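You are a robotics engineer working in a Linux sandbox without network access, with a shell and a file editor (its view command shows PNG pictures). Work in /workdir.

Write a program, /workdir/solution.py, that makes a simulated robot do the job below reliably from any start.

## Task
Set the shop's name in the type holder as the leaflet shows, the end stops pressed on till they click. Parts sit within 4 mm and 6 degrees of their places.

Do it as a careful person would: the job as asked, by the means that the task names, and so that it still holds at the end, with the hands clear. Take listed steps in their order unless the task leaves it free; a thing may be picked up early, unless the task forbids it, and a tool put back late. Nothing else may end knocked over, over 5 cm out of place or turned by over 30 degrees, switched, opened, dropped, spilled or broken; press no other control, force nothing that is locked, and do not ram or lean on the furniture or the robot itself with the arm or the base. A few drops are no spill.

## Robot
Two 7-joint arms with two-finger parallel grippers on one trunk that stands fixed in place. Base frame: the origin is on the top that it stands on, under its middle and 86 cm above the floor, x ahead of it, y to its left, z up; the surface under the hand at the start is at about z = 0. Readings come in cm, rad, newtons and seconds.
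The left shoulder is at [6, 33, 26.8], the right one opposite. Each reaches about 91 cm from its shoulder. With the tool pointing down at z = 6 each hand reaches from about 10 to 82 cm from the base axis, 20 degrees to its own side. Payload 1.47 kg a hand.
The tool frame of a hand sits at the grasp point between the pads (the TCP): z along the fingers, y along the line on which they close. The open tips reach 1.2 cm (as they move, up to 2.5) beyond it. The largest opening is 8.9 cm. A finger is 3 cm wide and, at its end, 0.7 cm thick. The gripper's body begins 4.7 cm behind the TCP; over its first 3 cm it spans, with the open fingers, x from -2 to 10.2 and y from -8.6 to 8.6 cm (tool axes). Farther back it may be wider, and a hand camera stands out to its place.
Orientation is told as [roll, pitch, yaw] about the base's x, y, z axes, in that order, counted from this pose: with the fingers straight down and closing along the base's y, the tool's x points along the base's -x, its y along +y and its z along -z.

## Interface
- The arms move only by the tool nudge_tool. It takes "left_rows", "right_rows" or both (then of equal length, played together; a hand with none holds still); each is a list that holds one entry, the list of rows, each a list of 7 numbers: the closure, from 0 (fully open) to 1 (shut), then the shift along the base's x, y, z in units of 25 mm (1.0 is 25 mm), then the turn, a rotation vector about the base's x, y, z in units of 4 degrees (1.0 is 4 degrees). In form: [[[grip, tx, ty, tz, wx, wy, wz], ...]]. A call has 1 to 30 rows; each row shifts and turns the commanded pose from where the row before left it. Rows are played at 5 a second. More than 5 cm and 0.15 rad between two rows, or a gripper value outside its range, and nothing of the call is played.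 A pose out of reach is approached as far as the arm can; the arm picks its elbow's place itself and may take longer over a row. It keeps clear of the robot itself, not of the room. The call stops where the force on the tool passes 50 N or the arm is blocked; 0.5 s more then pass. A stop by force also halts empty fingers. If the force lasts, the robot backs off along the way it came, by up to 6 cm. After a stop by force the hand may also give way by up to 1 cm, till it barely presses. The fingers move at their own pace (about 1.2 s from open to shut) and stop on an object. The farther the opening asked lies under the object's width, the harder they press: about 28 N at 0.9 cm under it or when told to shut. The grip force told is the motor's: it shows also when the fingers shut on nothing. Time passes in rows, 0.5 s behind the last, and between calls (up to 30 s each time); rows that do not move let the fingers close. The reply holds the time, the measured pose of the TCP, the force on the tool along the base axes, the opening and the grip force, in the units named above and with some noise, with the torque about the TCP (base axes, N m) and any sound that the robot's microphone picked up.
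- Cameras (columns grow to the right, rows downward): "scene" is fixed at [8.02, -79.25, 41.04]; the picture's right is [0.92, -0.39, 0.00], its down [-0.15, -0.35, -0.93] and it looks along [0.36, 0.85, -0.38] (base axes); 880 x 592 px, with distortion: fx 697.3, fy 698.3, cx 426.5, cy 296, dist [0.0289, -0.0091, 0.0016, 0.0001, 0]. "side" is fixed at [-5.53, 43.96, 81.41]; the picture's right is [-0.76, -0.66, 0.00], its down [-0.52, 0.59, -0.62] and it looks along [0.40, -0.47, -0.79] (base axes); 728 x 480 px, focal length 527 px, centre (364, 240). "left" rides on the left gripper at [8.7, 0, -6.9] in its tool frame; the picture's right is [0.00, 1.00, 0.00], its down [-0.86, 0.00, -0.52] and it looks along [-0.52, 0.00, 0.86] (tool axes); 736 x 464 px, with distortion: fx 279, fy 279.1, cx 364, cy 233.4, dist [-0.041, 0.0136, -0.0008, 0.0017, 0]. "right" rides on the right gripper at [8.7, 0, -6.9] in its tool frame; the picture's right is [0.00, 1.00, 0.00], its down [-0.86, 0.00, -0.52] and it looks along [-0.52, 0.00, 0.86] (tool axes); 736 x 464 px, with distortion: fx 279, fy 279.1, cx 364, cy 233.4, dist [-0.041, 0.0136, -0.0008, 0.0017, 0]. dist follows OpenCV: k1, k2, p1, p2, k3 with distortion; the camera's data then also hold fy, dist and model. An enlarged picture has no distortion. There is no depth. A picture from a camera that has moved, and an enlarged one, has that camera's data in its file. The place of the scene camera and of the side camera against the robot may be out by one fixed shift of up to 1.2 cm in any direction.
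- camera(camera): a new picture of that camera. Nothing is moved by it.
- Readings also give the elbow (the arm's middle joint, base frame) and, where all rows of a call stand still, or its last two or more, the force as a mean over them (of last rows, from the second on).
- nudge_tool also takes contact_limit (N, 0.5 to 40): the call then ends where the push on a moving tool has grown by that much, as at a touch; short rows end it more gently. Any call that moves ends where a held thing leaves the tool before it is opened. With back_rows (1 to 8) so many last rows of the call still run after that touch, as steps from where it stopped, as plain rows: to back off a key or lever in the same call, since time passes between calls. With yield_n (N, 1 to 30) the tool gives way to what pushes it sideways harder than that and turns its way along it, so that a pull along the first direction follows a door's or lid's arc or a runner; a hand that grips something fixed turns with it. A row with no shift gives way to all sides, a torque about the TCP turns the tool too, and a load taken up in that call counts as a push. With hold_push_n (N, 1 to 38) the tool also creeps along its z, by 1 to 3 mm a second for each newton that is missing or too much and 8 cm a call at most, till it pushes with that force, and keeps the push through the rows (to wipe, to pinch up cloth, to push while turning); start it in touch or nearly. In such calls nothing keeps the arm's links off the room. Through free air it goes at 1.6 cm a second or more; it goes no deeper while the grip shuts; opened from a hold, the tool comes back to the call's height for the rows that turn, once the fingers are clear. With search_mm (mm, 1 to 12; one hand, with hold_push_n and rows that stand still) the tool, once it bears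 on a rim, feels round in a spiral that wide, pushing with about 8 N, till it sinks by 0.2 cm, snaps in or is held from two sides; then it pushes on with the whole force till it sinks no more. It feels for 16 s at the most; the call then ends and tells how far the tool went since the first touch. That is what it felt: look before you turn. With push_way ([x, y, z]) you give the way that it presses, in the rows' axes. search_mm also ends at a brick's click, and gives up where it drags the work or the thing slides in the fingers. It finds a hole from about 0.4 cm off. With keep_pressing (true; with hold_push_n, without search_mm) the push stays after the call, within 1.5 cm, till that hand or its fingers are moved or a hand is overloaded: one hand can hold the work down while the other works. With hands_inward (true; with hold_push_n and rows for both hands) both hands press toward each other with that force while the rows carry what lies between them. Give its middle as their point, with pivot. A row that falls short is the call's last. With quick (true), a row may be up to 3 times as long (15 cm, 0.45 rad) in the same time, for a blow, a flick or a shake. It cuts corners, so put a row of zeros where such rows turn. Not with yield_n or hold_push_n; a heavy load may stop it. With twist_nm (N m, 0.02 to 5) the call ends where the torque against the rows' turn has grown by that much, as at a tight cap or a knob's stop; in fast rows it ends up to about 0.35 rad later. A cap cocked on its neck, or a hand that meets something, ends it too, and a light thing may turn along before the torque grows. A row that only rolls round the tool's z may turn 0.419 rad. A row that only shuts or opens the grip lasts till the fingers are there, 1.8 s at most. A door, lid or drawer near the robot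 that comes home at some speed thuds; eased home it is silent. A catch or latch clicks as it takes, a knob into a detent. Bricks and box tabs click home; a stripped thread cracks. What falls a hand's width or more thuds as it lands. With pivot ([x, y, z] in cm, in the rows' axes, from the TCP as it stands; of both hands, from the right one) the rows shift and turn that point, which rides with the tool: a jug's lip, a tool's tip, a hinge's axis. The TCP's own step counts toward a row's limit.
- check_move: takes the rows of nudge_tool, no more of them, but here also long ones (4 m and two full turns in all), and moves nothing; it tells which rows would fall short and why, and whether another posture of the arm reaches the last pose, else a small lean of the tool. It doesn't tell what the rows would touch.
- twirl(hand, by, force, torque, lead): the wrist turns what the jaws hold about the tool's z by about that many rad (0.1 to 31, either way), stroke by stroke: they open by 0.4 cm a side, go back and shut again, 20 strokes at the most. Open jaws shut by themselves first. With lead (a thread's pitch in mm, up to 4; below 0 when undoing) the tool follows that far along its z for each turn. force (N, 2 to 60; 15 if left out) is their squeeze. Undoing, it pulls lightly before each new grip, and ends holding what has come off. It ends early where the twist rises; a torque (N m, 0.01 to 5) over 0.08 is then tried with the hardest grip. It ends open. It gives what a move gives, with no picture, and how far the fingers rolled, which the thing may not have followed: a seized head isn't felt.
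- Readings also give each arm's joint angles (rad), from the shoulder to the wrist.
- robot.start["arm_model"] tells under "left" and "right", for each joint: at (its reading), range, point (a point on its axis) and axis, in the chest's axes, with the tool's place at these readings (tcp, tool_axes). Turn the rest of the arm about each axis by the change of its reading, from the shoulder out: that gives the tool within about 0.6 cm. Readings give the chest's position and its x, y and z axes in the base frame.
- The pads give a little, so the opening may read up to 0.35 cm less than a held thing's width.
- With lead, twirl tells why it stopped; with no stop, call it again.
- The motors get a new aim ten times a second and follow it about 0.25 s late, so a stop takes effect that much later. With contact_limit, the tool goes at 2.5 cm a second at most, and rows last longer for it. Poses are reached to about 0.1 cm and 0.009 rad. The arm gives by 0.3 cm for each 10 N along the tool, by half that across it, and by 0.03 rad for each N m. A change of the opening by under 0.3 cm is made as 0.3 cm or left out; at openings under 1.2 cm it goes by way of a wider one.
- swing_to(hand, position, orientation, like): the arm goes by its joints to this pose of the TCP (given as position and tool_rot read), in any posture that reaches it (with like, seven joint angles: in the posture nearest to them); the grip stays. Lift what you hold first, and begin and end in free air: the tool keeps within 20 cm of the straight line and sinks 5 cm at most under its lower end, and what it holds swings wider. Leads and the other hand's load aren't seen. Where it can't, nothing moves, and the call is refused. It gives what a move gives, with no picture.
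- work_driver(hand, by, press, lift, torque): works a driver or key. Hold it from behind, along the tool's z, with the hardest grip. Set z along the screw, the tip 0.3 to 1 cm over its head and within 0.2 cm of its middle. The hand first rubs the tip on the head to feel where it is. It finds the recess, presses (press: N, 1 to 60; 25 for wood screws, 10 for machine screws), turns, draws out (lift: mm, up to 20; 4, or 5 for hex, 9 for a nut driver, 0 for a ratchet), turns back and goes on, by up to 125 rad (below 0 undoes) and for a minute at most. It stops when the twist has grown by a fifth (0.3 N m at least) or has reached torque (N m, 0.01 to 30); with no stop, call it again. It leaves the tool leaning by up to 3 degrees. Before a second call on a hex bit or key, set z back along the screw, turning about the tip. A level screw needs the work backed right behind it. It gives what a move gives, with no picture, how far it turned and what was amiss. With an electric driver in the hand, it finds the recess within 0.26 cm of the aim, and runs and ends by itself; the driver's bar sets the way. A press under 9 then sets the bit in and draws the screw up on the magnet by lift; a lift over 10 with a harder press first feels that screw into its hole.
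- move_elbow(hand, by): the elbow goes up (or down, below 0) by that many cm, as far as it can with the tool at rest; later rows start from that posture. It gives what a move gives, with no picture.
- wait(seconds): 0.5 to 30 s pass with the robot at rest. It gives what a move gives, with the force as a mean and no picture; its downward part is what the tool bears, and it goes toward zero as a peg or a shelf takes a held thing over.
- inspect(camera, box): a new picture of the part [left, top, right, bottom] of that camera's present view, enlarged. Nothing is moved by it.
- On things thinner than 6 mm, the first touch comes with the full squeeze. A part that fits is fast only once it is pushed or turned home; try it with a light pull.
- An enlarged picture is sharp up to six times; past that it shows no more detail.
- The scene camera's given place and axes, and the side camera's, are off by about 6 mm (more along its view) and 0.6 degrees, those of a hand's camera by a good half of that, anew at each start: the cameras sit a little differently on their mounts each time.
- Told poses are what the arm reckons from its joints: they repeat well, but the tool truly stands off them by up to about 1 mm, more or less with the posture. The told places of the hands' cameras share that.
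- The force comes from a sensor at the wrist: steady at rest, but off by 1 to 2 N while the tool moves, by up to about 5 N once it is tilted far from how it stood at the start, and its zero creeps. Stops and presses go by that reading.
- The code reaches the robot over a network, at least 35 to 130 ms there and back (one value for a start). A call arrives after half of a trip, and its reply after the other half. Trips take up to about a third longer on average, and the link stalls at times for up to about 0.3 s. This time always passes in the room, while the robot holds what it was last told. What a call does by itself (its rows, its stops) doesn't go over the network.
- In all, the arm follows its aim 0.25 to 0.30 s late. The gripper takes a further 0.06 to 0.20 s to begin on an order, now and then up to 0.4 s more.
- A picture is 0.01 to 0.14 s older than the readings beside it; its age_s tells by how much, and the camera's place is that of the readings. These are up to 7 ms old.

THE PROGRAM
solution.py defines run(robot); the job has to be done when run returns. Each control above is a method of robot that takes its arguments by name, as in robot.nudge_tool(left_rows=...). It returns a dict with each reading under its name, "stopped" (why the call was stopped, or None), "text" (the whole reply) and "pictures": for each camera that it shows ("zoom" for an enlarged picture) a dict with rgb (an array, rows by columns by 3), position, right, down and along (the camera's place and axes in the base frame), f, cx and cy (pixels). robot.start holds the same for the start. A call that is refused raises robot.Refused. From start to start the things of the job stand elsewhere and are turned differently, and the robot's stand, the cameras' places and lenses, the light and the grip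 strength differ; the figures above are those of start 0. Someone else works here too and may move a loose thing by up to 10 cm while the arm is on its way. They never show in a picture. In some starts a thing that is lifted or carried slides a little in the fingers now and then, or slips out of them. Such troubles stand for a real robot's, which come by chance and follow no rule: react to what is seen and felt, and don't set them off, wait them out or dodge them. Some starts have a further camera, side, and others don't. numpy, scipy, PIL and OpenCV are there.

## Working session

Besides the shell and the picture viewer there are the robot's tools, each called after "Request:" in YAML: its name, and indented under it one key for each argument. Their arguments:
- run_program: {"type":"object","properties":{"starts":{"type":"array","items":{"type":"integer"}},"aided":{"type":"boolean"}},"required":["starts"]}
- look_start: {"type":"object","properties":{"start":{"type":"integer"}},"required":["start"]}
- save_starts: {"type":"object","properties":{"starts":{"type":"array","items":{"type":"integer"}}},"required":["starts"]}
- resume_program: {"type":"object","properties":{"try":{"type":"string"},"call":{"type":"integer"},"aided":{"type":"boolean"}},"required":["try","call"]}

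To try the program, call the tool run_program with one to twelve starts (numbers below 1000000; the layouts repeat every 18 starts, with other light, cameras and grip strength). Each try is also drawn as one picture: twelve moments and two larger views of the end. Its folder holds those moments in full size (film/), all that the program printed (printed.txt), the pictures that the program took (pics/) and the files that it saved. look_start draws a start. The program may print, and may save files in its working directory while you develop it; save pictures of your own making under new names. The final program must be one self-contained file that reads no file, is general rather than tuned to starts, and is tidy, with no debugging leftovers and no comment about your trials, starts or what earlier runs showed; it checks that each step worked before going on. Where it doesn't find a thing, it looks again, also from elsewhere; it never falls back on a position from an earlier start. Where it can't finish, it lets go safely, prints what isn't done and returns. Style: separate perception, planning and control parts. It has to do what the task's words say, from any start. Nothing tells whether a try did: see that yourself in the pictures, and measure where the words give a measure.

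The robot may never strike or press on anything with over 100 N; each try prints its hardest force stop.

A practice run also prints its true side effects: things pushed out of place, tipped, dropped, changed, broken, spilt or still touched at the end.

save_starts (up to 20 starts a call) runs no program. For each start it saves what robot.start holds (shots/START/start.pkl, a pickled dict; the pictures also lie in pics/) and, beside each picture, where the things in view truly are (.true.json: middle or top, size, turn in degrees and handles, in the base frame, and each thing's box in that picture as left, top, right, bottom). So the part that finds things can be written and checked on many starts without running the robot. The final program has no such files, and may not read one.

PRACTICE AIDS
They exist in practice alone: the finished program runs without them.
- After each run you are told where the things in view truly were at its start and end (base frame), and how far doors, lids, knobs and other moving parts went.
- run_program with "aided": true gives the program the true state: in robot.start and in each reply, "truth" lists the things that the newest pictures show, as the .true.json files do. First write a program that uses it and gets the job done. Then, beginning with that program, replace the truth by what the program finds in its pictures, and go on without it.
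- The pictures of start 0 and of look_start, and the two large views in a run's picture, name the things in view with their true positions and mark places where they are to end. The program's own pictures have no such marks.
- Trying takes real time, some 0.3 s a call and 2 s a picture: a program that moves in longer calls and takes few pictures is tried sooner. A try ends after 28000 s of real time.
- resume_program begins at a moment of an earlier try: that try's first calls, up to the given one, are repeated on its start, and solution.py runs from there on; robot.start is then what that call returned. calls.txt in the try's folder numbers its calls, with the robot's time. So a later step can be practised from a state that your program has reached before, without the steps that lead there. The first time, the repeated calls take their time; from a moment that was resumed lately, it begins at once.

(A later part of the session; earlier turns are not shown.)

```bash
cd /workdir && cat src/a_geometry.py src/b_facts.py src/c_view.py src/d_colour.py
```

```text
import dataclasses
import functools
import itertools
import math

import cv2
import numpy as np
from scipy.optimize import least_squares
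from scipy.spatial.transform import Rotation

# --------------------------------------------------------------------------
# Geometry (cm, rad)
# --------------------------------------------------------------------------

EX, EY, EZ = np.eye(3)
HANDS = ("left", "right")
OTHER = {"left": "right", "right": "left"}
SIDE = {"left": 1, "right": -1}
TOOL_DOWN = np.diag([-1.0, 1.0, -1.0])
CORNERS = np.array(list(itertools.product((-1.0, 1.0), repeat=3)))


def unit(v):
    return np.asarray(v, float) / np.linalg.norm(v)


def unit_rows(vectors):
    return vectors / np.linalg.norm(vectors, axis=-1, keepdims=True)


def turn(vector):
    """Rotation matrix of a rotation vector."""
    return cv2.Rodrigues(np.asarray(vector, float))[0]


def turn_vector(matrix):
    return Rotation.from_matrix(matrix).as_rotvec()


def yaw(angle):
    return turn(EZ * angle)


class Pose:
    """A rigid transform: axes (columns of rot) and origin."""

    def __init__(self, rot=None, pos=(0.0, 0.0, 0.0)):
        self.rot = np.eye(3) if rot is None else np.asarray(rot, float)
        self.pos = np.asarray(pos, float)

    def __matmul__(self, other):
        return Pose(self.rot @ other.rot, self.rot @ other.pos + self.pos)

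    def inv(self):
        return Pose(self.rot.T, -self.rot.T @ self.pos)

    def out(self, points):
        """Local points in the parent frame."""
        return np.asarray(points, float) @ self.rot.T + self.pos

    def into(self, points):
        """Parent points in the local frame."""
        return (np.asarray(points, float) - self.pos) @ self.rot

    def shifted(self, step):
        return Pose(self.rot, self.pos + step)

    def nudged(self, step):
        """Shifted by step[:3] and turned about its origin by step[3:6], in parent axes."""
        return Pose(turn(step[3:6]) @ self.rot, self.pos + step[:3])

    def step_to(self, other):
        return np.r_[other.pos - self.pos, turn_vector(other.rot @ self.rot.T)]


def flat_pose(x, y, angle, z=0.0):
    return Pose(yaw(angle), (x, y, z))


def heading(pose):
    return math.atan2(pose.rot[1, 0], pose.rot[0, 0])


class Boxes:
    """Oriented boxes, given as (pose, half sizes)."""

    def __init__(self, items):
        self.rot = np.array([pose.rot for pose, _ in items])
        self.pos = np.array([pose.pos for pose, _ in items])
        self.half = np.array([half for _, half in items], float)

    def distances(self, points):
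        """Signed distance of each point from each box."""
        local = np.einsum("...mi,mij->...mj", points[..., None, :] - self.pos, self.rot, optimize=True)
        return box_distance(local, self.half)

    def gaps(self, rots, places, centres, halves, enough=3.0):
        """For each frame (rots, places), the least gap between these boxes and boxes fixed in that frame."""
        placed = np.einsum("nij,kj->nki", rots, centres) + places[:, None]
        near = self.distances(placed) - np.linalg.norm(halves, axis=1)[:, None] < enough
        frame, own, other = np.nonzero(near)
        relative = np.swapaxes(rots[frame], 1, 2) @ self.rot[other]
        offset = np.einsum("pi,pij->pj", self.pos[other] - placed[frame, own], rots[frame])
        theirs, mine = np.swapaxes(relative, 1, 2), np.broadcast_to(np.eye(3), relative.shape)
        crossed = np.cross(mine[:, :, None], theirs[:, None]).reshape(-1, 9, 3) + 1e-6
        axes = np.concatenate([mine, theirs, crossed / np.linalg.norm(crossed, axis=2, keepdims=True)], 1)
        apart = (np.abs(axes @ offset[..., None]) - np.abs(axes) @ halves[own, :, None]
                 - np.abs(axes @ relative) @ self.half[other, :, None])
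        gaps = np.full(len(rots), enough)
        np.minimum.at(gaps, frame, apart.max(axis=(1, 2), initial=-np.inf))
        return gaps

    def hide(self, eye, points):
        """Whether a box stands between the eye and each point."""
        start = np.einsum("mi,mij->mj", eye - self.pos, self.rot)
        way = np.einsum("...i,mij->...mj", points - eye, self.rot, optimize=True) + 1e-9
        a, b = (-self.half - start) / way, (self.half - start) / way
        enter, leave = np.minimum(a, b).max(-1), np.maximum(a, b).min(-1)
        return np.any((enter < leave) & (enter < 1) & (leave > 0), axis=-1)


def box_distance(local, half):
    outside = np.abs(local) - half
    return np.linalg.norm(np.maximum(outside, 0), axis=-1) + np.minimum(outside.max(-1), 0)


def ball_gaps(centres, radii, balls):
    """For each set of centres, the least gap to the fixed balls."""
    square = (centres ** 2).sum(-1)[..., None] + (balls[:, :3] ** 2).sum(-1) - 2 * centres @ balls[:, :3].T
    return (np.sqrt(np.maximum(square, 0)) - radii[:, None] - balls[:, 3]).min(axis=(1, 2))


def balls_hide(balls, eye, points):
    """Whether a ball stands between the eye and each point."""
    way, offset = points - eye, balls[:, :3] - eye
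    length = np.linalg.norm(way, axis=-1, keepdims=True)
    along = way @ offset.T / length
    return np.any((along > 0) & (along < length) & ((offset ** 2).sum(1) - along ** 2 < balls[:, 3] ** 2), axis=-1)


def spheres(capsules):
    """Spheres (x, y, z, radius) that fill capsules (from, to, radius)."""
    out = []
    for a, b, radius in capsules:
        count = int(np.ceil(np.linalg.norm(np.subtract(b, a)) / (0.8 * radius))) + 1
        out += [(*p, radius) for p in np.linspace(a, b, count)]
    return np.array(out)


# --------------------------------------------------------------------------
# What is known beforehand: the robot's shape, the parts and the leaflet's steps
# --------------------------------------------------------------------------

CAMERA_MOUNT = Pose([[0.0, -0.8563, -0.5164], [1.0, 0.0, 0.0], [0.0, -0.5164, 0.8563]], (8.675, 0.0, -6.89))
FULL_OPENING = 8.89
FINGER_HALF_WIDTH = 1.56
PAD_GIVE = 0.04
# The pitch that a camera's place lacks when it is fitted to the plain outline of the fingers.
FINGER_FIT_BIAS = 0.005

# Capsules (from, to, radius) of the right arm's foot and links, from the shoulder, with the arm straight up.
# The left arm is its mirror image.
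LINK_CAPSULES = (
    [((0, 0, -24), (0, 0, -12), 4.9)],
    [((0, 0, -10), (0, 0, 0), 5.0)],
    [((0, 0, 0), (0, 7, 0), 5.0), ((0, 7, 0), (0, 7, 9), 4.6), ((0, 7, 9), (0, 0, 13), 4.6),
     ((0, 0, 13), (0, 0, 19), 4.6)],
    [((0, 0, 21), (5.25, 0, 29.3), 4.6)],
    [((5.25, 0, 29.3), (5.25, -6, 29.3), 4.4), ((5.25, -6, 29.3), (-2.5, 0, 42), 4.2),
     ((-2.5, 0, 42), (-2.5, 0, 46), 4.0)],
    [((-2.5, 0, 48), (-2.5, 0, 52), 4.0), ((-2.5, 0, 52), (-2.5, -6, 57), 3.0),
     ((-2.5, -6, 57), (-2.5, -4, 63.55), 3.5)],
    [((-2.5, -2, 63.55), (-2.5, 1, 63.55), 3.9), ((-10.1, 0, 63), (-10.1, 0, 70), 4.3)],
)
# The gripper's round parts and its camera, in tool axes.
HAND_CAPSULES = [((0, 0, -15), (0, 0, -10), 4.0), ((4, 0, -12), (8.7, 0, -7.5), 1.2),
                 ((8.8, -0.6, -7.4), (8.8, 0.6, -7.4), 1.8)]
MAST_CAPSULES = [((0, 0, 0), (0, 0, 6), 4.7), ((-4, 0, 8), (5, 0, 8), 3.0), ((0, 0, 8), (-13, 0, 70), 3.0)]
FLANGE_RADIUS = 6.4

HOLDER_HALF = np.array([11.68, 3.03])
HOLDER_FLOOR = 2.2
RAIL_TOP = 3.0
RAIL_Y = (1.09, 1.72)
PIN_X = 8.45
PIN_TOP = 3.2
TRAY_HALF = np.array([11.3, 6.1])
TRAY_FLOOR = 1.0
TRAY_TOP = 1.3
LEAFLET_HALF_WIDTH = 21.0
LEAFLET_LEAN = 0.55

# A piece's own axes: x along the line, y up the letter, z out of its face (a stop: away from its hole).
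STOP, DIAMOND = "end stop", "diamond"
BODY_DEPTH = 2.12
RELIEF = 0.2
WIDTHS = {STOP: 2.0, DIAMOND: 1.25, "L": 1.4, "E": 1.58, "T": 1.62, "R": 1.7, "N": 1.78, "V": 1.85, "O": 1.95, "A": 2.05}
STOP_SEAM = 0.26
STROKE_WIDTH = 0.27
STROKES = {
    DIAMOND: [[(0, 0.47), (0.38, 0), (0, -0.47), (-0.38, 0), (0, 0.47), (0, -0.47)], [(0.1, 0.2), (0.1, -0.2)],
              [(-0.1, 0.2), (-0.1, -0.2)]],
    "L": [[(0.47, 0.76), (0.47, -0.75), (-0.48, -0.75)]],
    "E": [[(-0.53, 0.71), (0.52, 0.71), (0.52, -0.76), (-0.53, -0.76)], [(-0.38, 0), (0.52, 0)]],
    "T": [[(-0.58, 0.73), (0.58, 0.73)], [(0, 0.73), (0, -0.78)]],
    "R": [[(0.62, -0.78), (0.62, 0.72), (-0.1, 0.72), (-0.42, 0.6), (-0.56, 0.33), (-0.42, 0.05), (-0.1, -0.06),
           (0.62, -0.06)], [(0, -0.1), (-0.58, -0.76)]],
    "N": [[(-0.63, 0.76), (-0.63, -0.78), (0.63, 0.76), (0.63, -0.78)]],
    "V": [[(-0.68, 0.77), (0, -0.78), (0.68, 0.77)]],
    "O": [[(0.72 * math.cos(k * math.pi / 12), 0.74 * math.sin(k * math.pi / 12) - 0.02) for k in range(25)]],
    "A": [[(-0.77, -0.77), (0, 0.8), (0.77, -0.77)], [(-0.5, -0.29), (0.5, -0.29)]],
}
SAME_UPSIDE_DOWN = (STOP, DIAMOND, "O", "N")
# The leaflet's line in the order of its steps. It runs along the holder's -x, with the label on the -y side.
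LINE = (DIAMOND, "O", "R", "R", "A", "V", "E", "L", DIAMOND)
PIECE_COUNT = 13


def body_half(name):
    return np.array([WIDTHS[name], BODY_DEPTH, 2.0 if name == STOP else 2.1]) / 2


def finger_tip(opening):
    """How far the tips reach beyond the TCP; the fingers swing on 5.5 cm links."""
    return 5.5 * math.sqrt(1 - ((opening / 2 - 0.9) / 5.5) ** 2) - 3.004


def hand_boxes(opening, inward=0.0):
    """Centres and half sizes of boxes round the fingers and the palm, in tool axes."""
    tip, half = finger_tip(opening), opening / 2
    low, high = [(-2.4, -5.3, -10.0), (-5.5, -2.2, -12.0)], [(2.4, 5.3, -4.7), (-2.5, 2.2, -8.0)]
    for near, far, thick in ((0.0, 0.8, 0.95), (0.8, 2.0, 1.5), (2.0, 4.0, 2.4), (4.0, tip + 9.0, 4.1)):
        for inner, outer in ((half - inward, half + thick), (-half - thick, inward - half)):
            low.append((-FINGER_HALF_WIDTH, inner, tip - far))
            high.append((FINGER_HALF_WIDTH, outer, tip - near))
    return np.add(low, high) / 2, np.subtract(high, low) / 2


# --------------------------------------------------------------------------
# Perception: pictures, edges and colours
# --------------------------------------------------------------------------

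class View:
    """A picture with its camera, whose axes are right, down and along."""

    def __init__(self, picture, mount_error=None, wood=None, fingers=None, links=None):
        self.wood, self.fingers, self.links = wood, fingers, links
        self.rgb = np.ascontiguousarray(picture["rgb"])
        self.height, self.width = self.rgb.shape[:2]
        self.focal = np.array([picture["f"], picture.get("fy", picture["f"])], float)
        self.centre = np.array([picture["cx"], picture["cy"]], float) - 0.5
        self.dist = np.array(picture.get("dist", np.zeros(5)), float)
        axes = np.column_stack([picture[k] for k in ("right", "down", "along")])
        self.pose = Pose(Rotation.from_matrix(axes).as_matrix(), picture["position"])
        if mount_error is not None:
            self.pose = self.pose @ mount_error
        self._log = None

    @property
    def log(self):
        """Lightly smoothed log colour: edges in it count alike in light and shade."""
        if self._log is None:
            self._log = np.log(cv2.GaussianBlur(self.rgb.astype(np.float32), (0, 0), 0.8) + 12.0)
        return self._log

    def pixels(self, local):
        """Pixels of points given in the camera's own frame."""
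        xy = local[..., :2] / np.maximum(local[..., 2:], 1e-3)
        if self.dist.any():
            k1, k2, p1, p2, k3 = self.dist
            x, y = xy[..., 0], xy[..., 1]
            r2 = np.minimum(x * x + y * y, 4.0)
            gain = 1 + r2 * (k1 + r2 * (k2 + r2 * k3))
            xy = np.stack([x * gain + 2 * p1 * x * y + p2 * (r2 + 2 * x * x),
                           y * gain + p1 * (r2 + 2 * y * y) + 2 * p2 * x * y], -1)
        return xy * self.focal + self.centre

    def project(self, points):
        return self.pixels(self.pose.into(points))

    def rays(self, pixels):
        xy = (np.asarray(pixels, float).reshape(-1, 2) - self.centre) / self.focal
        if self.dist.any():
            xy = cv2.undistortPoints(xy[:, None], np.eye(3), self.dist)[:, 0]
        rays = np.c_[xy, np.ones(len(xy))] @ self.pose.rot.T
        return rays / np.linalg.norm(rays, axis=1, keepdims=True)

    def on_level(self, pixels, height):
        """Where the rays through these pixels meet a level plane."""
        rays = self.rays(pixels)
        reach = (height - self.pose.pos[2]) / np.minimum(rays[:, 2], -1e-3)
        return self.pose.pos + rays * reach[:, None]

    def scale(self, point):
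        """Pixels to a centimetre at this point."""
        return self.focal[0] / max(self.pose.into(point)[2], 1.0)

    def inside(self, pixels, margin=0):
        u, v = pixels[..., 0], pixels[..., 1]
        return (u >= margin) & (u <= self.width - 1 - margin) & (v >= margin) & (v <= self.height - 1 - margin)

    def shows(self, points, margin=2):
        """Whether these points are in the picture and not behind a part of the robot."""
        local, eye = self.pose.into(points), self.pose.pos
        ahead = local[..., 2] > np.maximum(0.55 * np.linalg.norm(local[..., :2], axis=-1), 1.0)
        shown = ahead & self.inside(self.pixels(local), margin)
        shown[shown] = ~(self.fingers.hide(eye, points[shown]) | balls_hide(self.links, eye, points[shown]))
        return shown

    def covered(self, boxes):
        """The pixels in which these boxes (pose, half sizes) show."""
        mask = np.zeros((self.height, self.width), np.uint8)
        for pose, half in boxes:
            corners = self.pose.into(pose.out(CORNERS * half))
            if np.all(corners[:, 2] > 0.45 * np.linalg.norm(corners[:, :2], axis=1)):
                cv2.fillConvexPoly(mask, cv2.convexHull(np.round(self.pixels(corners)).astype(np.int32)), 1)
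        return mask.astype(bool)

    def sample(self, image, pixels):
        """Values of an image of this view at a two-dimensional array of pixels."""
        grid = np.ascontiguousarray(pixels, np.float32)
        return cv2.remap(image, grid, None, cv2.INTER_LINEAR, borderMode=cv2.BORDER_REPLICATE)


def edge_points(segments, spacing):
    """Points along segments [(a, b), ...], with their directions and segment numbers."""
    points, ways, owners = [], [], []
    for k, (a, b) in enumerate(np.asarray(segments, float)):
        count = max(2, int(np.linalg.norm(b - a) / spacing))
        points.append(a + (b - a) * ((np.arange(count) + 0.5) / count)[:, None])
        ways.append(np.tile(unit(b - a), (count, 1)))
        owners.append(np.full(count, k))
    return np.vstack(points), np.vstack(ways), np.concatenate(owners)


def edge_slopes(view, pixels, normals, reach):
    """Colour slope across edges: one row for each pixel, at offsets -reach to reach."""
    offsets = np.arange(-reach - 1, reach + 2)
    across = pixels[:, None] + offsets[None, :, None] * normals[:, None]
    along = normals[:, None, ::-1] * (1.5, -1.5)
    profile = sum(view.sample(view.log, across + k * along) for k in (-1, 0, 1)) / 3
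    return (profile[:, 2:] - profile[:, :-2]) / 2


def peak_offsets(strength, pull=0.0):
    """Offset and height of each row's best peak; pull favours the row's middle."""
    reach = strength.shape[1] // 2
    offsets = np.arange(-reach, reach + 1)
    left, mid, right = strength[:, :-2], strength[:, 1:-1], strength[:, 2:]
    peaks = np.where((mid >= left) & (mid >= right), mid, 0.0)
    best = np.argmax(peaks * np.exp(-pull * (offsets[1:-1] / reach) ** 2), axis=1)
    rows = np.arange(len(best))
    a, b, c = left[rows, best], mid[rows, best], right[rows, best]
    fine = np.clip(0.5 * (c - a) / np.maximum(2 * b - a - c, 1e-6), -0.5, 0.5)
    return offsets[1:-1][best] + fine, peaks[rows, best]


def image_normals(pixels, pixels_ahead):
    way = pixels_ahead - pixels
    way /= np.maximum(np.linalg.norm(way, axis=1, keepdims=True), 1e-9)
    return way[:, ::-1] * (1.0, -1.0)


def gauss_newton(residual, x, prior, spread, soft, rounds=3):
    """Robust least squares; x is held near prior with the given spread."""
    x = np.array(x, float)
    stiffness = np.diag(1.0 / np.asarray(spread, float) ** 2)
    for _ in range(rounds):
        r = residual(x)
        jac = np.column_stack([(residual(x + step) - r) / 1e-4 for step in np.eye(len(x)) * 1e-4])
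        weight = 1.0 / (1.0 + (r / soft) ** 2) / soft ** 2
        x -= np.linalg.solve(jac.T @ (jac * weight[:, None]) + stiffness,
                             jac.T @ (weight * r) + stiffness @ (x - prior))
    return x


def fit_edges(views, outline, x, spread, reaches, strength, floor, tolerance=2.0):
    """Moves the parameters x till a model's edges lie on those of the pictures.

    outline(x, k) gives the edge points for view k in its camera's frame, their directions and
    whether each is in sight. strength(slopes, k) rates a colour slope as an edge. Returns x and
    the share of points that ended within tolerance (pixels) of an edge.
    """
    prior, share = np.array(x, float), 0.0
    for reach in reaches:
        found, in_sight = [], 0
        for k, view in enumerate(views):
            points, ways, seen = outline(x, k)
            pixels = view.pixels(points)
            normals = image_normals(pixels, view.pixels(points + 0.01 * ways))
            offsets, height = peak_offsets(strength(edge_slopes(view, pixels, normals, reach), k), 0.7)
            seen = seen & view.inside(pixels, 3) & (points[:, 2] > 1.0)
            good = seen & (height > floor)
            in_sight += seen.sum()
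            found.append((good, normals[good], (pixels + offsets[:, None] * normals)[good]))

        def residual(trial):
            return np.concatenate([np.sum((views[k].pixels(outline(trial, k)[0][good]) - at) * normals, 1)
                                   for k, (good, normals, at) in enumerate(found)])

        if sum(len(f[1]) for f in found) < 8:
            return np.array(x, float), 0.0
        x = gauss_newton(residual, x, prior, spread, max(0.8, reach / 4))
        share = np.sum(np.abs(residual(x)) < tolerance) / in_sight
    return x, share


def fit_mount_error(views, openings):
    """How a hand's camera sits off its told place, from pictures of the empty fingers."""
    models = []
    for opening in openings:
        tip, half = finger_tip(opening), opening / 2
        segments = np.array([((1.556, half + 0.685, tip - 0.5), (1.556, half + 0.685, tip - 1.4)),
                             ((1.456, half + 0.55, tip - 0.11), (1.456, half + 0.3, tip - 0.11)),
                             ((1.1, half, tip - 0.1), (-1.1, half, tip - 0.1)),
                             ((-1.5, half, tip - 0.6), (-1.5, half, tip - 2.8))])
        segments[0] = segments[0, ::-1]
        mirrored = segments[:, ::-1] * (1, -1, 1)
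        models.append(edge_points(np.vstack([segments, mirrored]), 0.08)[:2])

    def outline(x, k):
        camera = CAMERA_MOUNT @ Pose().nudged(x)
        points, ways = models[k]
        return camera.into(points), ways @ camera.rot, np.ones(len(points), bool)

    x, share = fit_edges(views, outline, np.zeros(6), [0.3] * 3 + [0.007] * 3, (75, 50, 25, 12, 6, 4, 4),
                         lambda slopes, k: -slopes.mean(2), 0.06)
    return Pose().nudged(x) @ Pose(turn(EX * FINGER_FIT_BIAS)), share


def log_colours(view, blur):
    log = np.log(cv2.GaussianBlur(view.rgb.astype(np.float32), (0, 0), blur) + 3.0)
    return log[..., 0] - log[..., 1], log[..., 1] - log[..., 2], log[..., 1]


def wood_tint(view):
    """The bench top's colour in this camera, as log red over green and log green over blue."""
    red, yellow, light = (channel[:view.height // 2] for channel in log_colours(view, 1.0))
    wooden = (red > 0.06) & (yellow > 0.12) & (red + light < 5.52)
    wooden &= light >= np.median(light[wooden])
    return np.array([np.median(red[wooden]), np.median(yellow[wooden])])


class Colours:
    """A view's materials, told by how much redder, yellower and lighter than the bench top they are.

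    Brass and black are left out where the ignored boxes show.
    """

    def __init__(self, view, blur, ignored=()):
        red, yellow, light = log_colours(view, blur)
        red, yellow = red - view.wood[0], yellow - view.wood[1]
        wooden = (np.abs(red + 0.03) < 0.15) & (np.abs(yellow) < 0.14)
        light = light - np.percentile(light[wooden] if wooden.mean() > 0.01 else light, 75)
        self.light, self.yellow = light, yellow
        self.pale = (red + yellow < -0.27 * view.wood.sum()) & (red < -0.02)
        self.wood = wooden & (light > -1.0) & ~self.pale
        self.felt = (red < -0.22) & (yellow > -0.25) & (yellow < 0.05) & (light > -1.9) & (light < -0.25)
        self.brass = (yellow > 0.16) & (yellow > 0.3 + 1.1 * red)
        bluish = (yellow < -0.21 + 0.3 * red) & (red > -0.22) & (light < -0.7)
        self.black = ((light < -1.62) | bluish) & ~self.felt & ~self.brass
        self.ignored = view.covered(ignored)
        self.brass, self.black = self.brass & ~self.ignored, self.black & ~self.ignored
        self.grey = (red > -0.27) & (red < -0.06) & (yellow < -0.14 * view.wood[1] / 0.32) & ~self.felt & (light > -1.3)
```

```bash
cd /workdir && cat src/e_holder.py src/f_pieces.py
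```

```text
# --------------------------------------------------------------------------
# Perception: the bench's layout
# --------------------------------------------------------------------------

class Plan:
    """Views laid over one another on a level plane, seen from above; rows run along x, columns along y."""

    CELL = 0.2

    def __init__(self, views, x_range, y_range, blockers=None, ignored=()):
        self.views, self.origin = views, np.array([x_range[0], y_range[0]], float)
        self.xy = np.stack(np.meshgrid(np.arange(*x_range, self.CELL), np.arange(*y_range, self.CELL), indexing="ij"), -1)
        self.colours = [Colours(view, 0.9, ignored) for view in views]
        coarse = np.dstack([self.xy[::5, ::5], np.full(self.xy[::5, ::5].shape[:2], 1.3)])
        self.weights = []
        for view in views:
            shown = view.shows(coarse, 6)
            if blockers is not None:
                shown &= ~blockers.hide(view.pose.pos, coarse)
            sight = view.pose.pos - coarse
            steep = sight[..., 2] / np.linalg.norm(sight, axis=2)
            weight = cv2.erode(shown.astype(np.float32), np.ones((3, 3))) * np.clip(2.5 * steep - 1.2, 0, 1)
            self.weights.append(np.kron(weight, np.ones((5, 5)))[:self.xy.shape[0], :self.xy.shape[1]])
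        self.seen = sum(self.weights)

    def share(self, material, height, doubt=0.05):
        """For each cell, the share of the views that show this material there."""
        points = np.dstack([self.xy, np.full(self.xy.shape[:2], height)])
        total = sum(weight * view.sample(getattr(colours, material).astype(np.float32), view.project(points))
                    for view, colours, weight in zip(self.views, self.colours, self.weights))
        return (total / (self.seen + doubt)).astype(np.float32)

    def disc(self, radius):
        size = 2 * int(round(radius / self.CELL)) + 1
        return cv2.getStructuringElement(cv2.MORPH_ELLIPSE, (size, size))

    def rectangles(self, mask, size):
        """Poses of the patches that are rectangles of about this size, the best fit first."""
        found = []
        for contour in cv2.findContours(mask, cv2.RETR_EXTERNAL, cv2.CHAIN_APPROX_NONE)[0]:
            corners = cv2.boxPoints(cv2.minAreaRect(contour))[:, ::-1] * self.CELL + self.origin
            sides = sorted((corners[1] - corners[0], corners[2] - corners[1]), key=np.linalg.norm, reverse=True)
            misfit = np.abs(np.linalg.norm(sides, axis=1) - size).max()
            if misfit < 2.5:
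                found.append((misfit, flat_pose(*corners.mean(0), math.atan2(sides[0][1], sides[0][0]))))
        return [pose for _, pose in sorted(found, key=lambda item: item[0])]


def find_leaflet(views):
    """The middle of the leaflet's front edge: a long straight border with wood before it and paper behind."""
    plan = Plan(views, (28, 80), (-62, 62))
    paper, wood = plan.share("pale", 0.0), plan.share("wood", 0.0)
    middle = np.array(paper.shape[::-1]) / 2
    depth, length = int(2.0 / plan.CELL), int(2 * LEAFLET_HALF_WIDTH / plan.CELL)
    best = (0.25, None)
    for degrees in np.arange(-30.0, 30.5, 1.5):
        warp = cv2.getRotationMatrix2D(tuple(middle), degrees, 1.0)
        behind, before = (cv2.warpAffine(image, warp, paper.shape[::-1]) for image in (paper - wood, wood - paper))
        behind = np.minimum(*(cv2.blur(behind, (1, k * depth), anchor=(0, 0)) for k in (1, 5)))
        before = cv2.blur(before, (1, depth), anchor=(0, depth - 1))
        score = cv2.blur(np.minimum(behind, before), (length, 1), borderType=cv2.BORDER_CONSTANT)
        _, value, _, at = cv2.minMaxLoc(score)
        if value > best[0]:
            column, row = cv2.invertAffineTransform(warp) @ (*at, 1.0)
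            best = (value, flat_pose(*(plan.origin + np.array([row, column]) * plan.CELL), -math.radians(degrees)))
    return best[1]


def find_trays(plan):
    felt = (plan.share("felt", TRAY_FLOOR) > 0.45).astype(np.uint8)
    felt = cv2.morphologyEx(cv2.morphologyEx(felt, cv2.MORPH_OPEN, plan.disc(0.4)), cv2.MORPH_CLOSE, plan.disc(0.6))
    return plan.rectangles(felt, 2 * TRAY_HALF - 1.2)


def find_holder(plan):
    """The holder's rough pose; which way round it lies is left open."""
    steel = (plan.share("grey", HOLDER_FLOOR) > 0.5).astype(np.uint8)
    steel = cv2.morphologyEx(cv2.morphologyEx(steel, cv2.MORPH_CLOSE, plan.disc(0.6)), cv2.MORPH_OPEN, plan.disc(1.0))
    return next(iter(plan.rectangles(steel, 2 * HOLDER_HALF)), None)


def find_spots(plan, heights=(1.0, 1.6, 2.2, 3.4)):
    """Places that may hold a piece, as (place, whether it is black, strength), the surest first."""
    disc = plan.disc(0.8).astype(np.float32)
    layers = [(height, material == "black", cv2.filter2D(plan.share(material, height, 0.3), -1, disc / disc.sum()))
              for height in heights for material in ("brass", "black")]
    scores = np.array([layer / (0.42 if dark else 0.2) for _, dark, layer in layers])
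    best, spots = scores.max(0), []
    while best.max() > 1.0 and len(spots) < 30:
        row, column = np.unravel_index(best.argmax(), best.shape)
        height, dark, _ = layers[scores[:, row, column].argmax()]
        near = np.linalg.norm(plan.xy - plan.xy[row, column], axis=2)
        weight = np.maximum(best - 0.5 * best[row, column], 0) * (near < 1.5)
        middle = np.tensordot(weight, plan.xy, 2) / weight.sum()
        spots.append((np.r_[middle, height], dark, best[row, column]))
        best[np.linalg.norm(plan.xy - middle, axis=2) < 2.3] = 0
    return spots


def find_bare_spots(plan):
    """Places (x, y) with plain bench top all round."""
    disc = plan.disc(4.5).astype(np.float32)
    wood = cv2.filter2D(plan.share("wood", 0.0), -1, disc / disc.sum(), borderType=cv2.BORDER_CONSTANT)
    return plan.xy[::10, ::10][wood[::10, ::10] > 0.8]


def rectangle(half, z):
    """The four sides of a level rectangle, counter-clockwise from above."""
    a, b = half
    corners = np.array([(-a, -b, z), (a, -b, z), (a, b, z), (-a, b, z)])
    return np.stack([corners, np.roll(corners, -1, 0)], 1)


def fit_holder(views, guess, slack, blockers=None):
    """The holder's pose from the outline of its steel top against the wood, and how well it fits."""
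    points, ways, _ = edge_points(rectangle(HOLDER_HALF, HOLDER_FLOOR - 0.05), 0.12)
    placed = guess.out(points)
    seen = [view.shows(placed) & (blockers is None or ~blockers.hide(view.pose.pos, placed)) for view in views]

    def outline(x, k):
        pose = views[k].pose.inv() @ flat_pose(*x)
        return pose.out(points), ways @ pose.rot.T, seen[k]

    scale = max(view.scale(guess.pos) for view in views)
    reaches = [int(max(4, slack * scale * k)) for k in (1.0, 0.6, 0.3, 0.1)] + [4]
    x, share = fit_edges(views, outline, [*guess.pos[:2], heading(guess), 0.0], [slack, slack, slack / 6, 0.03],
                         reaches, lambda slopes, k: slopes[..., 2] - slopes[..., 0], 0.02)
    return flat_pose(*x), share


def label_darkness(view, holder, side):
    """How much darker the middle of one long side is than its ends; None if the view doesn't show it."""
    x, z = np.meshgrid(np.linspace(-10.5, 10.5, 85), np.linspace(0.6, 1.7, 6))
    points = holder.out(np.dstack([x, np.full(x.shape, side * HOLDER_HALF[1]), z]))
    shown, middle, ends = view.shows(points), np.abs(x) < 5.0, np.abs(x) > 7.5
    if side * unit(holder.into(view.pose.pos))[1] < 0.3 or min(shown[middle].mean(), shown[ends].mean()) < 0.3:
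        return None
    light = view.sample(view.log[..., 0], view.project(points))
    return np.percentile(light[shown & ends], 30) - np.percentile(light[shown & middle], 30)


def label_votes(views, holder):
    """Evidence that the label is on the holder's -y side; below zero if it is on the other."""
    shades = [[shade for view in views if (shade := label_darkness(view, holder, side)) is not None] for side in (-1, 1)]
    return sum(sign * (np.median(seen) - 0.22) for sign, seen in zip((1, -1), shades) if seen)


# --------------------------------------------------------------------------
# Perception: the pose and the name of a piece
# --------------------------------------------------------------------------

RIM_WAYS = np.array([(math.cos(a), math.sin(a)) for a in np.arange(32) * math.pi / 16])
BEVEL = 0.038
BOX_TURNS = np.round(Rotation.create_group("O").as_matrix())


def box_edge_model():
    """Points on the edges of the box of half size 1, their directions and the normals of their two faces."""
    points, ways, faces = [], [], []
    for axis, a, b in itertools.product(range(3), (-1, 1), (-1, 1)):
        way, first, second = np.roll(np.eye(3), -axis, axis=0)
        for along in np.linspace(-0.85, 0.85, 12):
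            points.append(along * way + a * first + b * second)
            ways.append(way)
            faces.append((a * first, b * second))
    return np.array(points), np.array(ways), np.array(faces)


EDGE_POINTS, EDGE_WAYS, EDGE_FACES = box_edge_model()


class Sight:
    """A close view of one piece, with the outline of its patch of brass or black; hull is None without one.

    reach tells how far the patch goes in each direction, cut where it runs into one of the ignored boxes.
    """

    def __init__(self, view, place, dark, blockers, ignored=()):
        self.view, self.blockers = view, blockers
        self.scale = view.scale(place)
        self.colours = Colours(view, 1.8 if dark else 1.0, ignored)
        self.hull = self._patch(self.colours.black if dark else self.colours.brass, view.project(place), dark)
        if self.hull is not None:
            self.middle = (self.hull.min(0) + self.hull.max(0)) / 2
            self.reach = (self.hull @ RIM_WAYS.T).max(0)
            border = cv2.dilate(self.colours.ignored.astype(np.uint8), np.ones((9, 9), np.uint8))
            columns, rows = self.hull[(self.hull @ RIM_WAYS.T).argmax(0)].astype(int).T
            self.cut = border[rows, columns] > 0

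    def _patch(self, mask, pixel, dark):
        size = int(self.scale * (0.3 if dark else 0.02)) | 1
        mask = cv2.morphologyEx(mask.astype(np.uint8), cv2.MORPH_OPEN, np.ones((size, size), np.uint8))
        _, labels = cv2.connectedComponents(cv2.dilate(mask, np.ones((5, 5), np.uint8)))
        points, labels = np.c_[columns, rows].astype(np.float32), labels[rows, columns]
        close = np.linalg.norm(points - pixel, axis=1) < 1.3 * self.scale
        if close.sum() < 0.25 * self.scale ** 2:
            return None
        main = labels == np.bincount(labels[close]).argmax()
        core = points[main & (np.linalg.norm(points - pixel, axis=1) < 2.2 * self.scale)]
        away = np.linalg.norm(points - (core.min(0) + core.max(0)) / 2, axis=1) / self.scale
        strays = np.isin(labels, np.unique(labels[away > 2.1])) & ~main
        return cv2.convexHull(points[(away < 2.1) & ~strays & (main | (not dark))])[:, 0].astype(float)

    def shows(self, points):
        return self.view.shows(points) & ~self.blockers.hide(self.view.pose.pos, points)


def meeting_point(sights, prior):
    """Where the rays through the middles of the patches meet."""
    matrix, target = np.eye(3) * 0.01, prior * 0.01
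    for sight in sights:
        ray = sight.view.rays(sight.middle)[0]
        across = np.eye(3) - np.outer(ray, ray)
        matrix, target = matrix + across, target + across @ sight.view.pose.pos
    return np.linalg.solve(matrix, target)


def boxes_from_outlines(sights, place, size_spread):
    """The few boxes (pose, half sizes) that best explain the outlines, tried from many orientations."""
    leans = [(0, 0, 0)] + [(0.45 * math.cos(a), 0.45 * math.sin(a), 0) for a in np.arange(6) * math.pi / 3]
    starts = [turn_vector(turn(lean) @ yaw(k * math.pi / 8)) for lean in leans for k in range(4)]
    x = np.array([(*place, *start, 1.0, 1.0, 1.0) for start in starts])
    prior, stiffness = x.copy(), np.diag(1 / np.array([0.3] * 3 + [3.0] * 3 + [size_spread] * 3) ** 2)

    def misfits(trials):
        rots = Rotation.from_rotvec(trials[:, 3:6]).as_matrix()
        corners = np.einsum("nij,nkj->nki", rots, CORNERS * trials[:, None, 6:]) + trials[:, None, :3]
        beyond = np.hstack([((s.view.project(corners) @ RIM_WAYS.T).max(1) - s.reach) / s.scale for s in sights])
        return np.where(np.hstack([s.cut for s in sights]), np.minimum(beyond, 0), beyond)

    for soft in np.geomspace(0.2, 0.06, 22):
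        trials = x[:, None] + np.vstack([np.zeros(9), np.eye(9) * 0.003])
        values = misfits(trials.reshape(-1, 9)).reshape(len(x), 10, -1)
        r, jac = values[:, 0], (values[:, 1:] - values[:, :1]) / 0.003
        weighted = jac / (soft ** 2 + r ** 2)[:, None]
        slope = weighted @ r[..., None] + stiffness @ (x - prior)[..., None]
        x = x - np.linalg.solve(weighted @ np.swapaxes(jac, 1, 2) + stiffness + 5 * np.eye(9), slope)[..., 0]
    boxes = []
    for best in x[np.argsort(np.log1p((misfits(x) / 0.06) ** 2).sum(1))]:
        pose = Pose(turn(best[3:6]), best[:3])
        if all(np.abs(other.rot.T @ pose.rot).max(1).min() < 0.99 for other, _ in boxes):
            boxes.append((pose, best[6:]))
    return boxes[:3]


@functools.cache
def glyph_image(name, step, extent):
    """A letter as seen from straight ahead; rows run up y."""
    size = 2 * np.round(np.array(extent) / step).astype(int) + 1
    image = np.zeros(size[::-1] * 8, np.uint8)
    lines = [np.round((np.array(line) / step + size / 2) * 8 - 0.5).astype(np.int32) for line in STROKES[name]]
    cv2.polylines(image, lines, False, 255, int(round(8 * STROKE_WIDTH / step)))
    return cv2.resize(image, tuple(size), interpolation=cv2.INTER_AREA).astype(np.float32) / 255


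@functools.cache
def glyph_edges(name):
    """Points (x, y) on a letter's outline and their directions."""
    image = (glyph_image(name, 0.01, (1.2, 1.2)) > 0.5).astype(np.uint8)
    rings = [ring[:, 0] / 100 - 1.2 for ring in cv2.findContours(image, cv2.RETR_LIST, cv2.CHAIN_APPROX_NONE)[0]]
    ways = [np.roll(ring, -5, 0) - np.roll(ring, 5, 0) for ring in rings]
    return np.vstack(rings)[::16], unit_rows(np.vstack(ways)[::16])


def piece_edges(sight, pose, half, name):
    """A piece's edge points as shares of its half sizes, their directions and which of them this sight shows."""
    points, ways, eye = EDGE_POINTS * half, EDGE_WAYS, pose.into(sight.view.pose.pos)
    seen = np.einsum("pfi,pi->pf", EDGE_FACES, unit_rows(eye - points)).max(1) > 0.05
    if name == STOP:
        points[points[:, 2] > STOP_SEAM, 1] *= 0.96
    elif name is not None and eye[2] > half[2] + 1:
        outline, along = glyph_edges(name)
        for level in half[2] + np.array([0.0, 0.5, 1.0]) * RELIEF:
            through = (points + (eye - points) * ((level - points[:, 2:]) / (eye[2] - points[:, 2:])))[:, :2]
            seen &= np.linalg.norm(through[:, None] - outline, axis=2).min(1) > 0.11
        points = np.vstack([points, np.c_[outline, np.full(len(outline), half[2] + RELIEF + BEVEL)]])
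        ways = np.vstack([ways, np.c_[along, np.zeros(len(along))]])
        seen = np.r_[seen, np.full(len(outline), facing(sight, pose, half) > 0.4)]
        points[len(EDGE_POINTS):, :2] *= half[:2] / (half[:2] - BEVEL)
    return points / half, ways, seen & sight.shows(pose.out(points))


def fit_box(sights, pose, half, name=None, slack=0.15, size_spread=0.001, shift_spread=0.05, freedom=np.ones(6),
            axes=np.eye(3)):
    """A box moved till its edges lie on those of the pictures, each of which may be out by a small shift.

    freedom scales how far it may shift along and turn about the given axes. Returns its pose, its half
    sizes and the share of its edges that was found.
    """
    models = [piece_edges(sight, pose, half, name) for sight in sights]
    to_camera = [sight.view.pose.inv() for sight in sights]

    def moved(x):
        return pose.nudged(np.r_[axes @ x[:3], axes @ x[3:6]])

    def outline(x, k):
        points, ways, seen = models[k]
        placed = to_camera[k] @ moved(x)
        return placed.out(points * (x[6:9] - BEVEL)) + (*x[9 + 2 * k:11 + 2 * k], 0.0), ways @ placed.rot.T, seen

    scale = np.mean([sight.scale for sight in sights])
    reaches = [max(4, int(slack * scale * k)) for k in (1.0, 0.7, 0.45, 0.3)] + [4]
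    spread = [*(slack * np.asarray(freedom)), *[size_spread] * 3, *[shift_spread] * 2 * len(sights)]
    x, share = fit_edges([sight.view for sight in sights], outline, np.r_[np.zeros(6), half, np.zeros(2 * len(sights))],
                         spread, reaches, lambda slopes, k: np.linalg.norm(slopes, axis=2), 0.025, 0.04 * scale)
    return moved(x), x[6:9], share


def facing(sight, pose, half):
    """The cosine of the angle under which a sight sees the +z face of a box."""
    return unit(pose.into(sight.view.pose.pos) - EZ * half[2])[2]


def face_patch(sight, pose, level, image, extent, step):
    """An image on the plane z = level of a pose, as seen from straight ahead; rows run up y."""
    x, y = np.meshgrid(*(np.arange(-round(e / step), round(e / step) + 1) * step for e in extent))
    points = pose.out(np.dstack([x, y, np.full(x.shape, level)]))
    return sight.view.sample(image.astype(np.float32), sight.view.project(points))


def face_sights(sights, pose, half):
    """The sights that show the +z face of a box, each with a weight."""
    points = pose.out([(0.7 * x * half[0], 0.7 * y * half[1], half[2] + 0.05) for x in (-1, 0, 1) for y in (-1, 0, 1)])
    turned_to = [(sight, min(1.0, (facing(sight, pose, half) - 0.2) / 0.35)) for sight in sights]
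    return [(sight, weight * np.clip(3 * sight.shows(points).mean() - 1.5, 0, 1))
            for sight, weight in turned_to if weight > 0]


def letter_match(sight, pose, name, leeway=0.16):
    """How well a letter, the right way up, matches the face of a piece at about this pose."""
    extent = (round(WIDTHS[name] / 2 - 0.04, 2), 1.0)
    patch = face_patch(sight, pose, body_half(name)[2] + RELIEF, sight.view.log[..., 1], np.add(extent, leeway), 0.04)
    return cv2.matchTemplate(patch, glyph_image(name, 0.04, extent), cv2.TM_CCOEFF_NORMED).max()


def letter_scores(shown, pose, half):
    """How well each letter, the right way up, explains the +z face of a box."""
    scores = dict.fromkeys(STROKES, 0.0)
    trust = min(1.0, sum(weight for _, weight in shown)) / max(sum(weight for _, weight in shown), 1e-6)
    for sight, weight in shown:
        bare = face_patch(sight, pose, half[2], sight.colours.brass, 0.8 * half[:2], 0.1).mean()
        for name in STROKES:
            match = letter_match(sight, pose.shifted(pose.rot[:, 2] * (half - body_half(name))[2]), name) * (bare < 0.85)
            scores[name] += trust * weight * 20 * (match - 0.45)
    return scores


def shows_piece(sight, pose, name):
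    """Whether a sight shows this piece face up within a few millimetres of a pose."""
    if name == STOP:
        return face_patch(sight, pose, body_half(STOP)[2], sight.colours.brass | sight.colours.wood, (0.8, 0.8), 0.1).mean() < 0.3
    return letter_match(sight, pose, name, 0.24) > 0.55


def stop_marks(shown, pose, half):
    """Evidence for a hole in the +z face of a box, and for a seam across that face on its +y side."""
    hole = seam = 0.0
    for sight, weight in shown:
        patch = face_patch(sight, pose, half[2], sight.view.log[..., 1], (0.8, 0.8), 0.02)
        radius = np.hypot(*np.meshgrid(*[np.linspace(-0.8, 0.8, 81)] * 2))
        around = np.percentile(patch[(radius > 0.5) & (radius < 0.7)], 30)
        hole += weight * np.clip((around - np.percentile(patch[radius < 0.28], 40)) / 0.06 - 2, -2, 5)
        ridge = np.abs(np.convolve(patch.mean(1), (-1, -1, 2, 2, -1, -1), "same"))[4:-4] / 4
        line = ridge[np.abs(np.linspace(-0.72, 0.72, 73) - STOP_SEAM) < 0.11].max()
        seam += weight * np.clip(line / (np.percentile(ridge, 70) + 0.002) / 1.5 - 2, -1, 3)
    return hole, seam


class Reading:
    """What a piece is and how it lies, from all its sights.

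    share tells how well its box fits. sure is False while the face that settles its name or its way up
    has not been seen; wanted is then the direction from which that face would show.
    """

    def __init__(self, sights, place, dark):
        boxes = boxes_from_outlines(sights, meeting_point(sights, place), 0.02 if dark else 0.1)
        fits = [fit_box(sights, *box, size_spread=0.015 if dark else 0.1) for box in boxes]
        pose, half, self.share = max(fits, key=lambda fit: fit[2])
        turned = [(pose @ Pose(rot), np.abs(rot.T) @ half) for rot in BOX_TURNS]
        shown = [face_sights(sights, *box) for box in turned]
        options = self._stop_options(turned, shown) if dark else self._letter_options(turned, shown)
        options = [(score - 0.8 * np.log1p(((turned[k][1] - body_half(name)) / 0.025) ** 2).sum(), name, k)
                   for score, name, k in options]
        score, self.name, best = max(options)
        pose = turned[best][0]
        rival = max(s for s, name, k in options if name != self.name or not self._same(pose, turned[k][0]))
        seen = sum(weight for _, weight in shown[best])
        self.margin = score - rival
        self.sure = self.margin > 2.0 and (dark or (seen > 0.4 and score > 0))
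        self.wanted = pose.rot[:, 2] * (-1 if dark else 1)
        self.pose, _, self.share = fit_box(sights, pose, body_half(self.name), self.name, 0.12)

    def _same(self, pose, other):
        """Whether two orientations agree; a near-square outline is settled later, in the grip."""
        axes = np.diag(pose.rot.T @ other.rot)
        return axes[2] > 0.5 and (self.name in (STOP, "O") or axes[1] > 0.5
                                  or (axes[1] < -0.5 and self.name in SAME_UPSIDE_DOWN))

    @staticmethod
    def _letter_options(turned, shown):
        return [(score, name, k) for k, box in enumerate(turned) for name, score in letter_scores(shown[k], *box).items()]

    @staticmethod
    def _stop_options(turned, shown):
        holes, seams = np.array([stop_marks(sights, *box) for sights, box in zip(shown, turned)]).T
        ups, normals = (np.array([pose.rot[:, axis] for pose, _ in turned]) for axis in (1, 2))
        return [(holes[normals @ top < -0.5].mean() + seams[ups @ top > 0.5].sum(), STOP, k)
                for k, top in enumerate(normals)]
```

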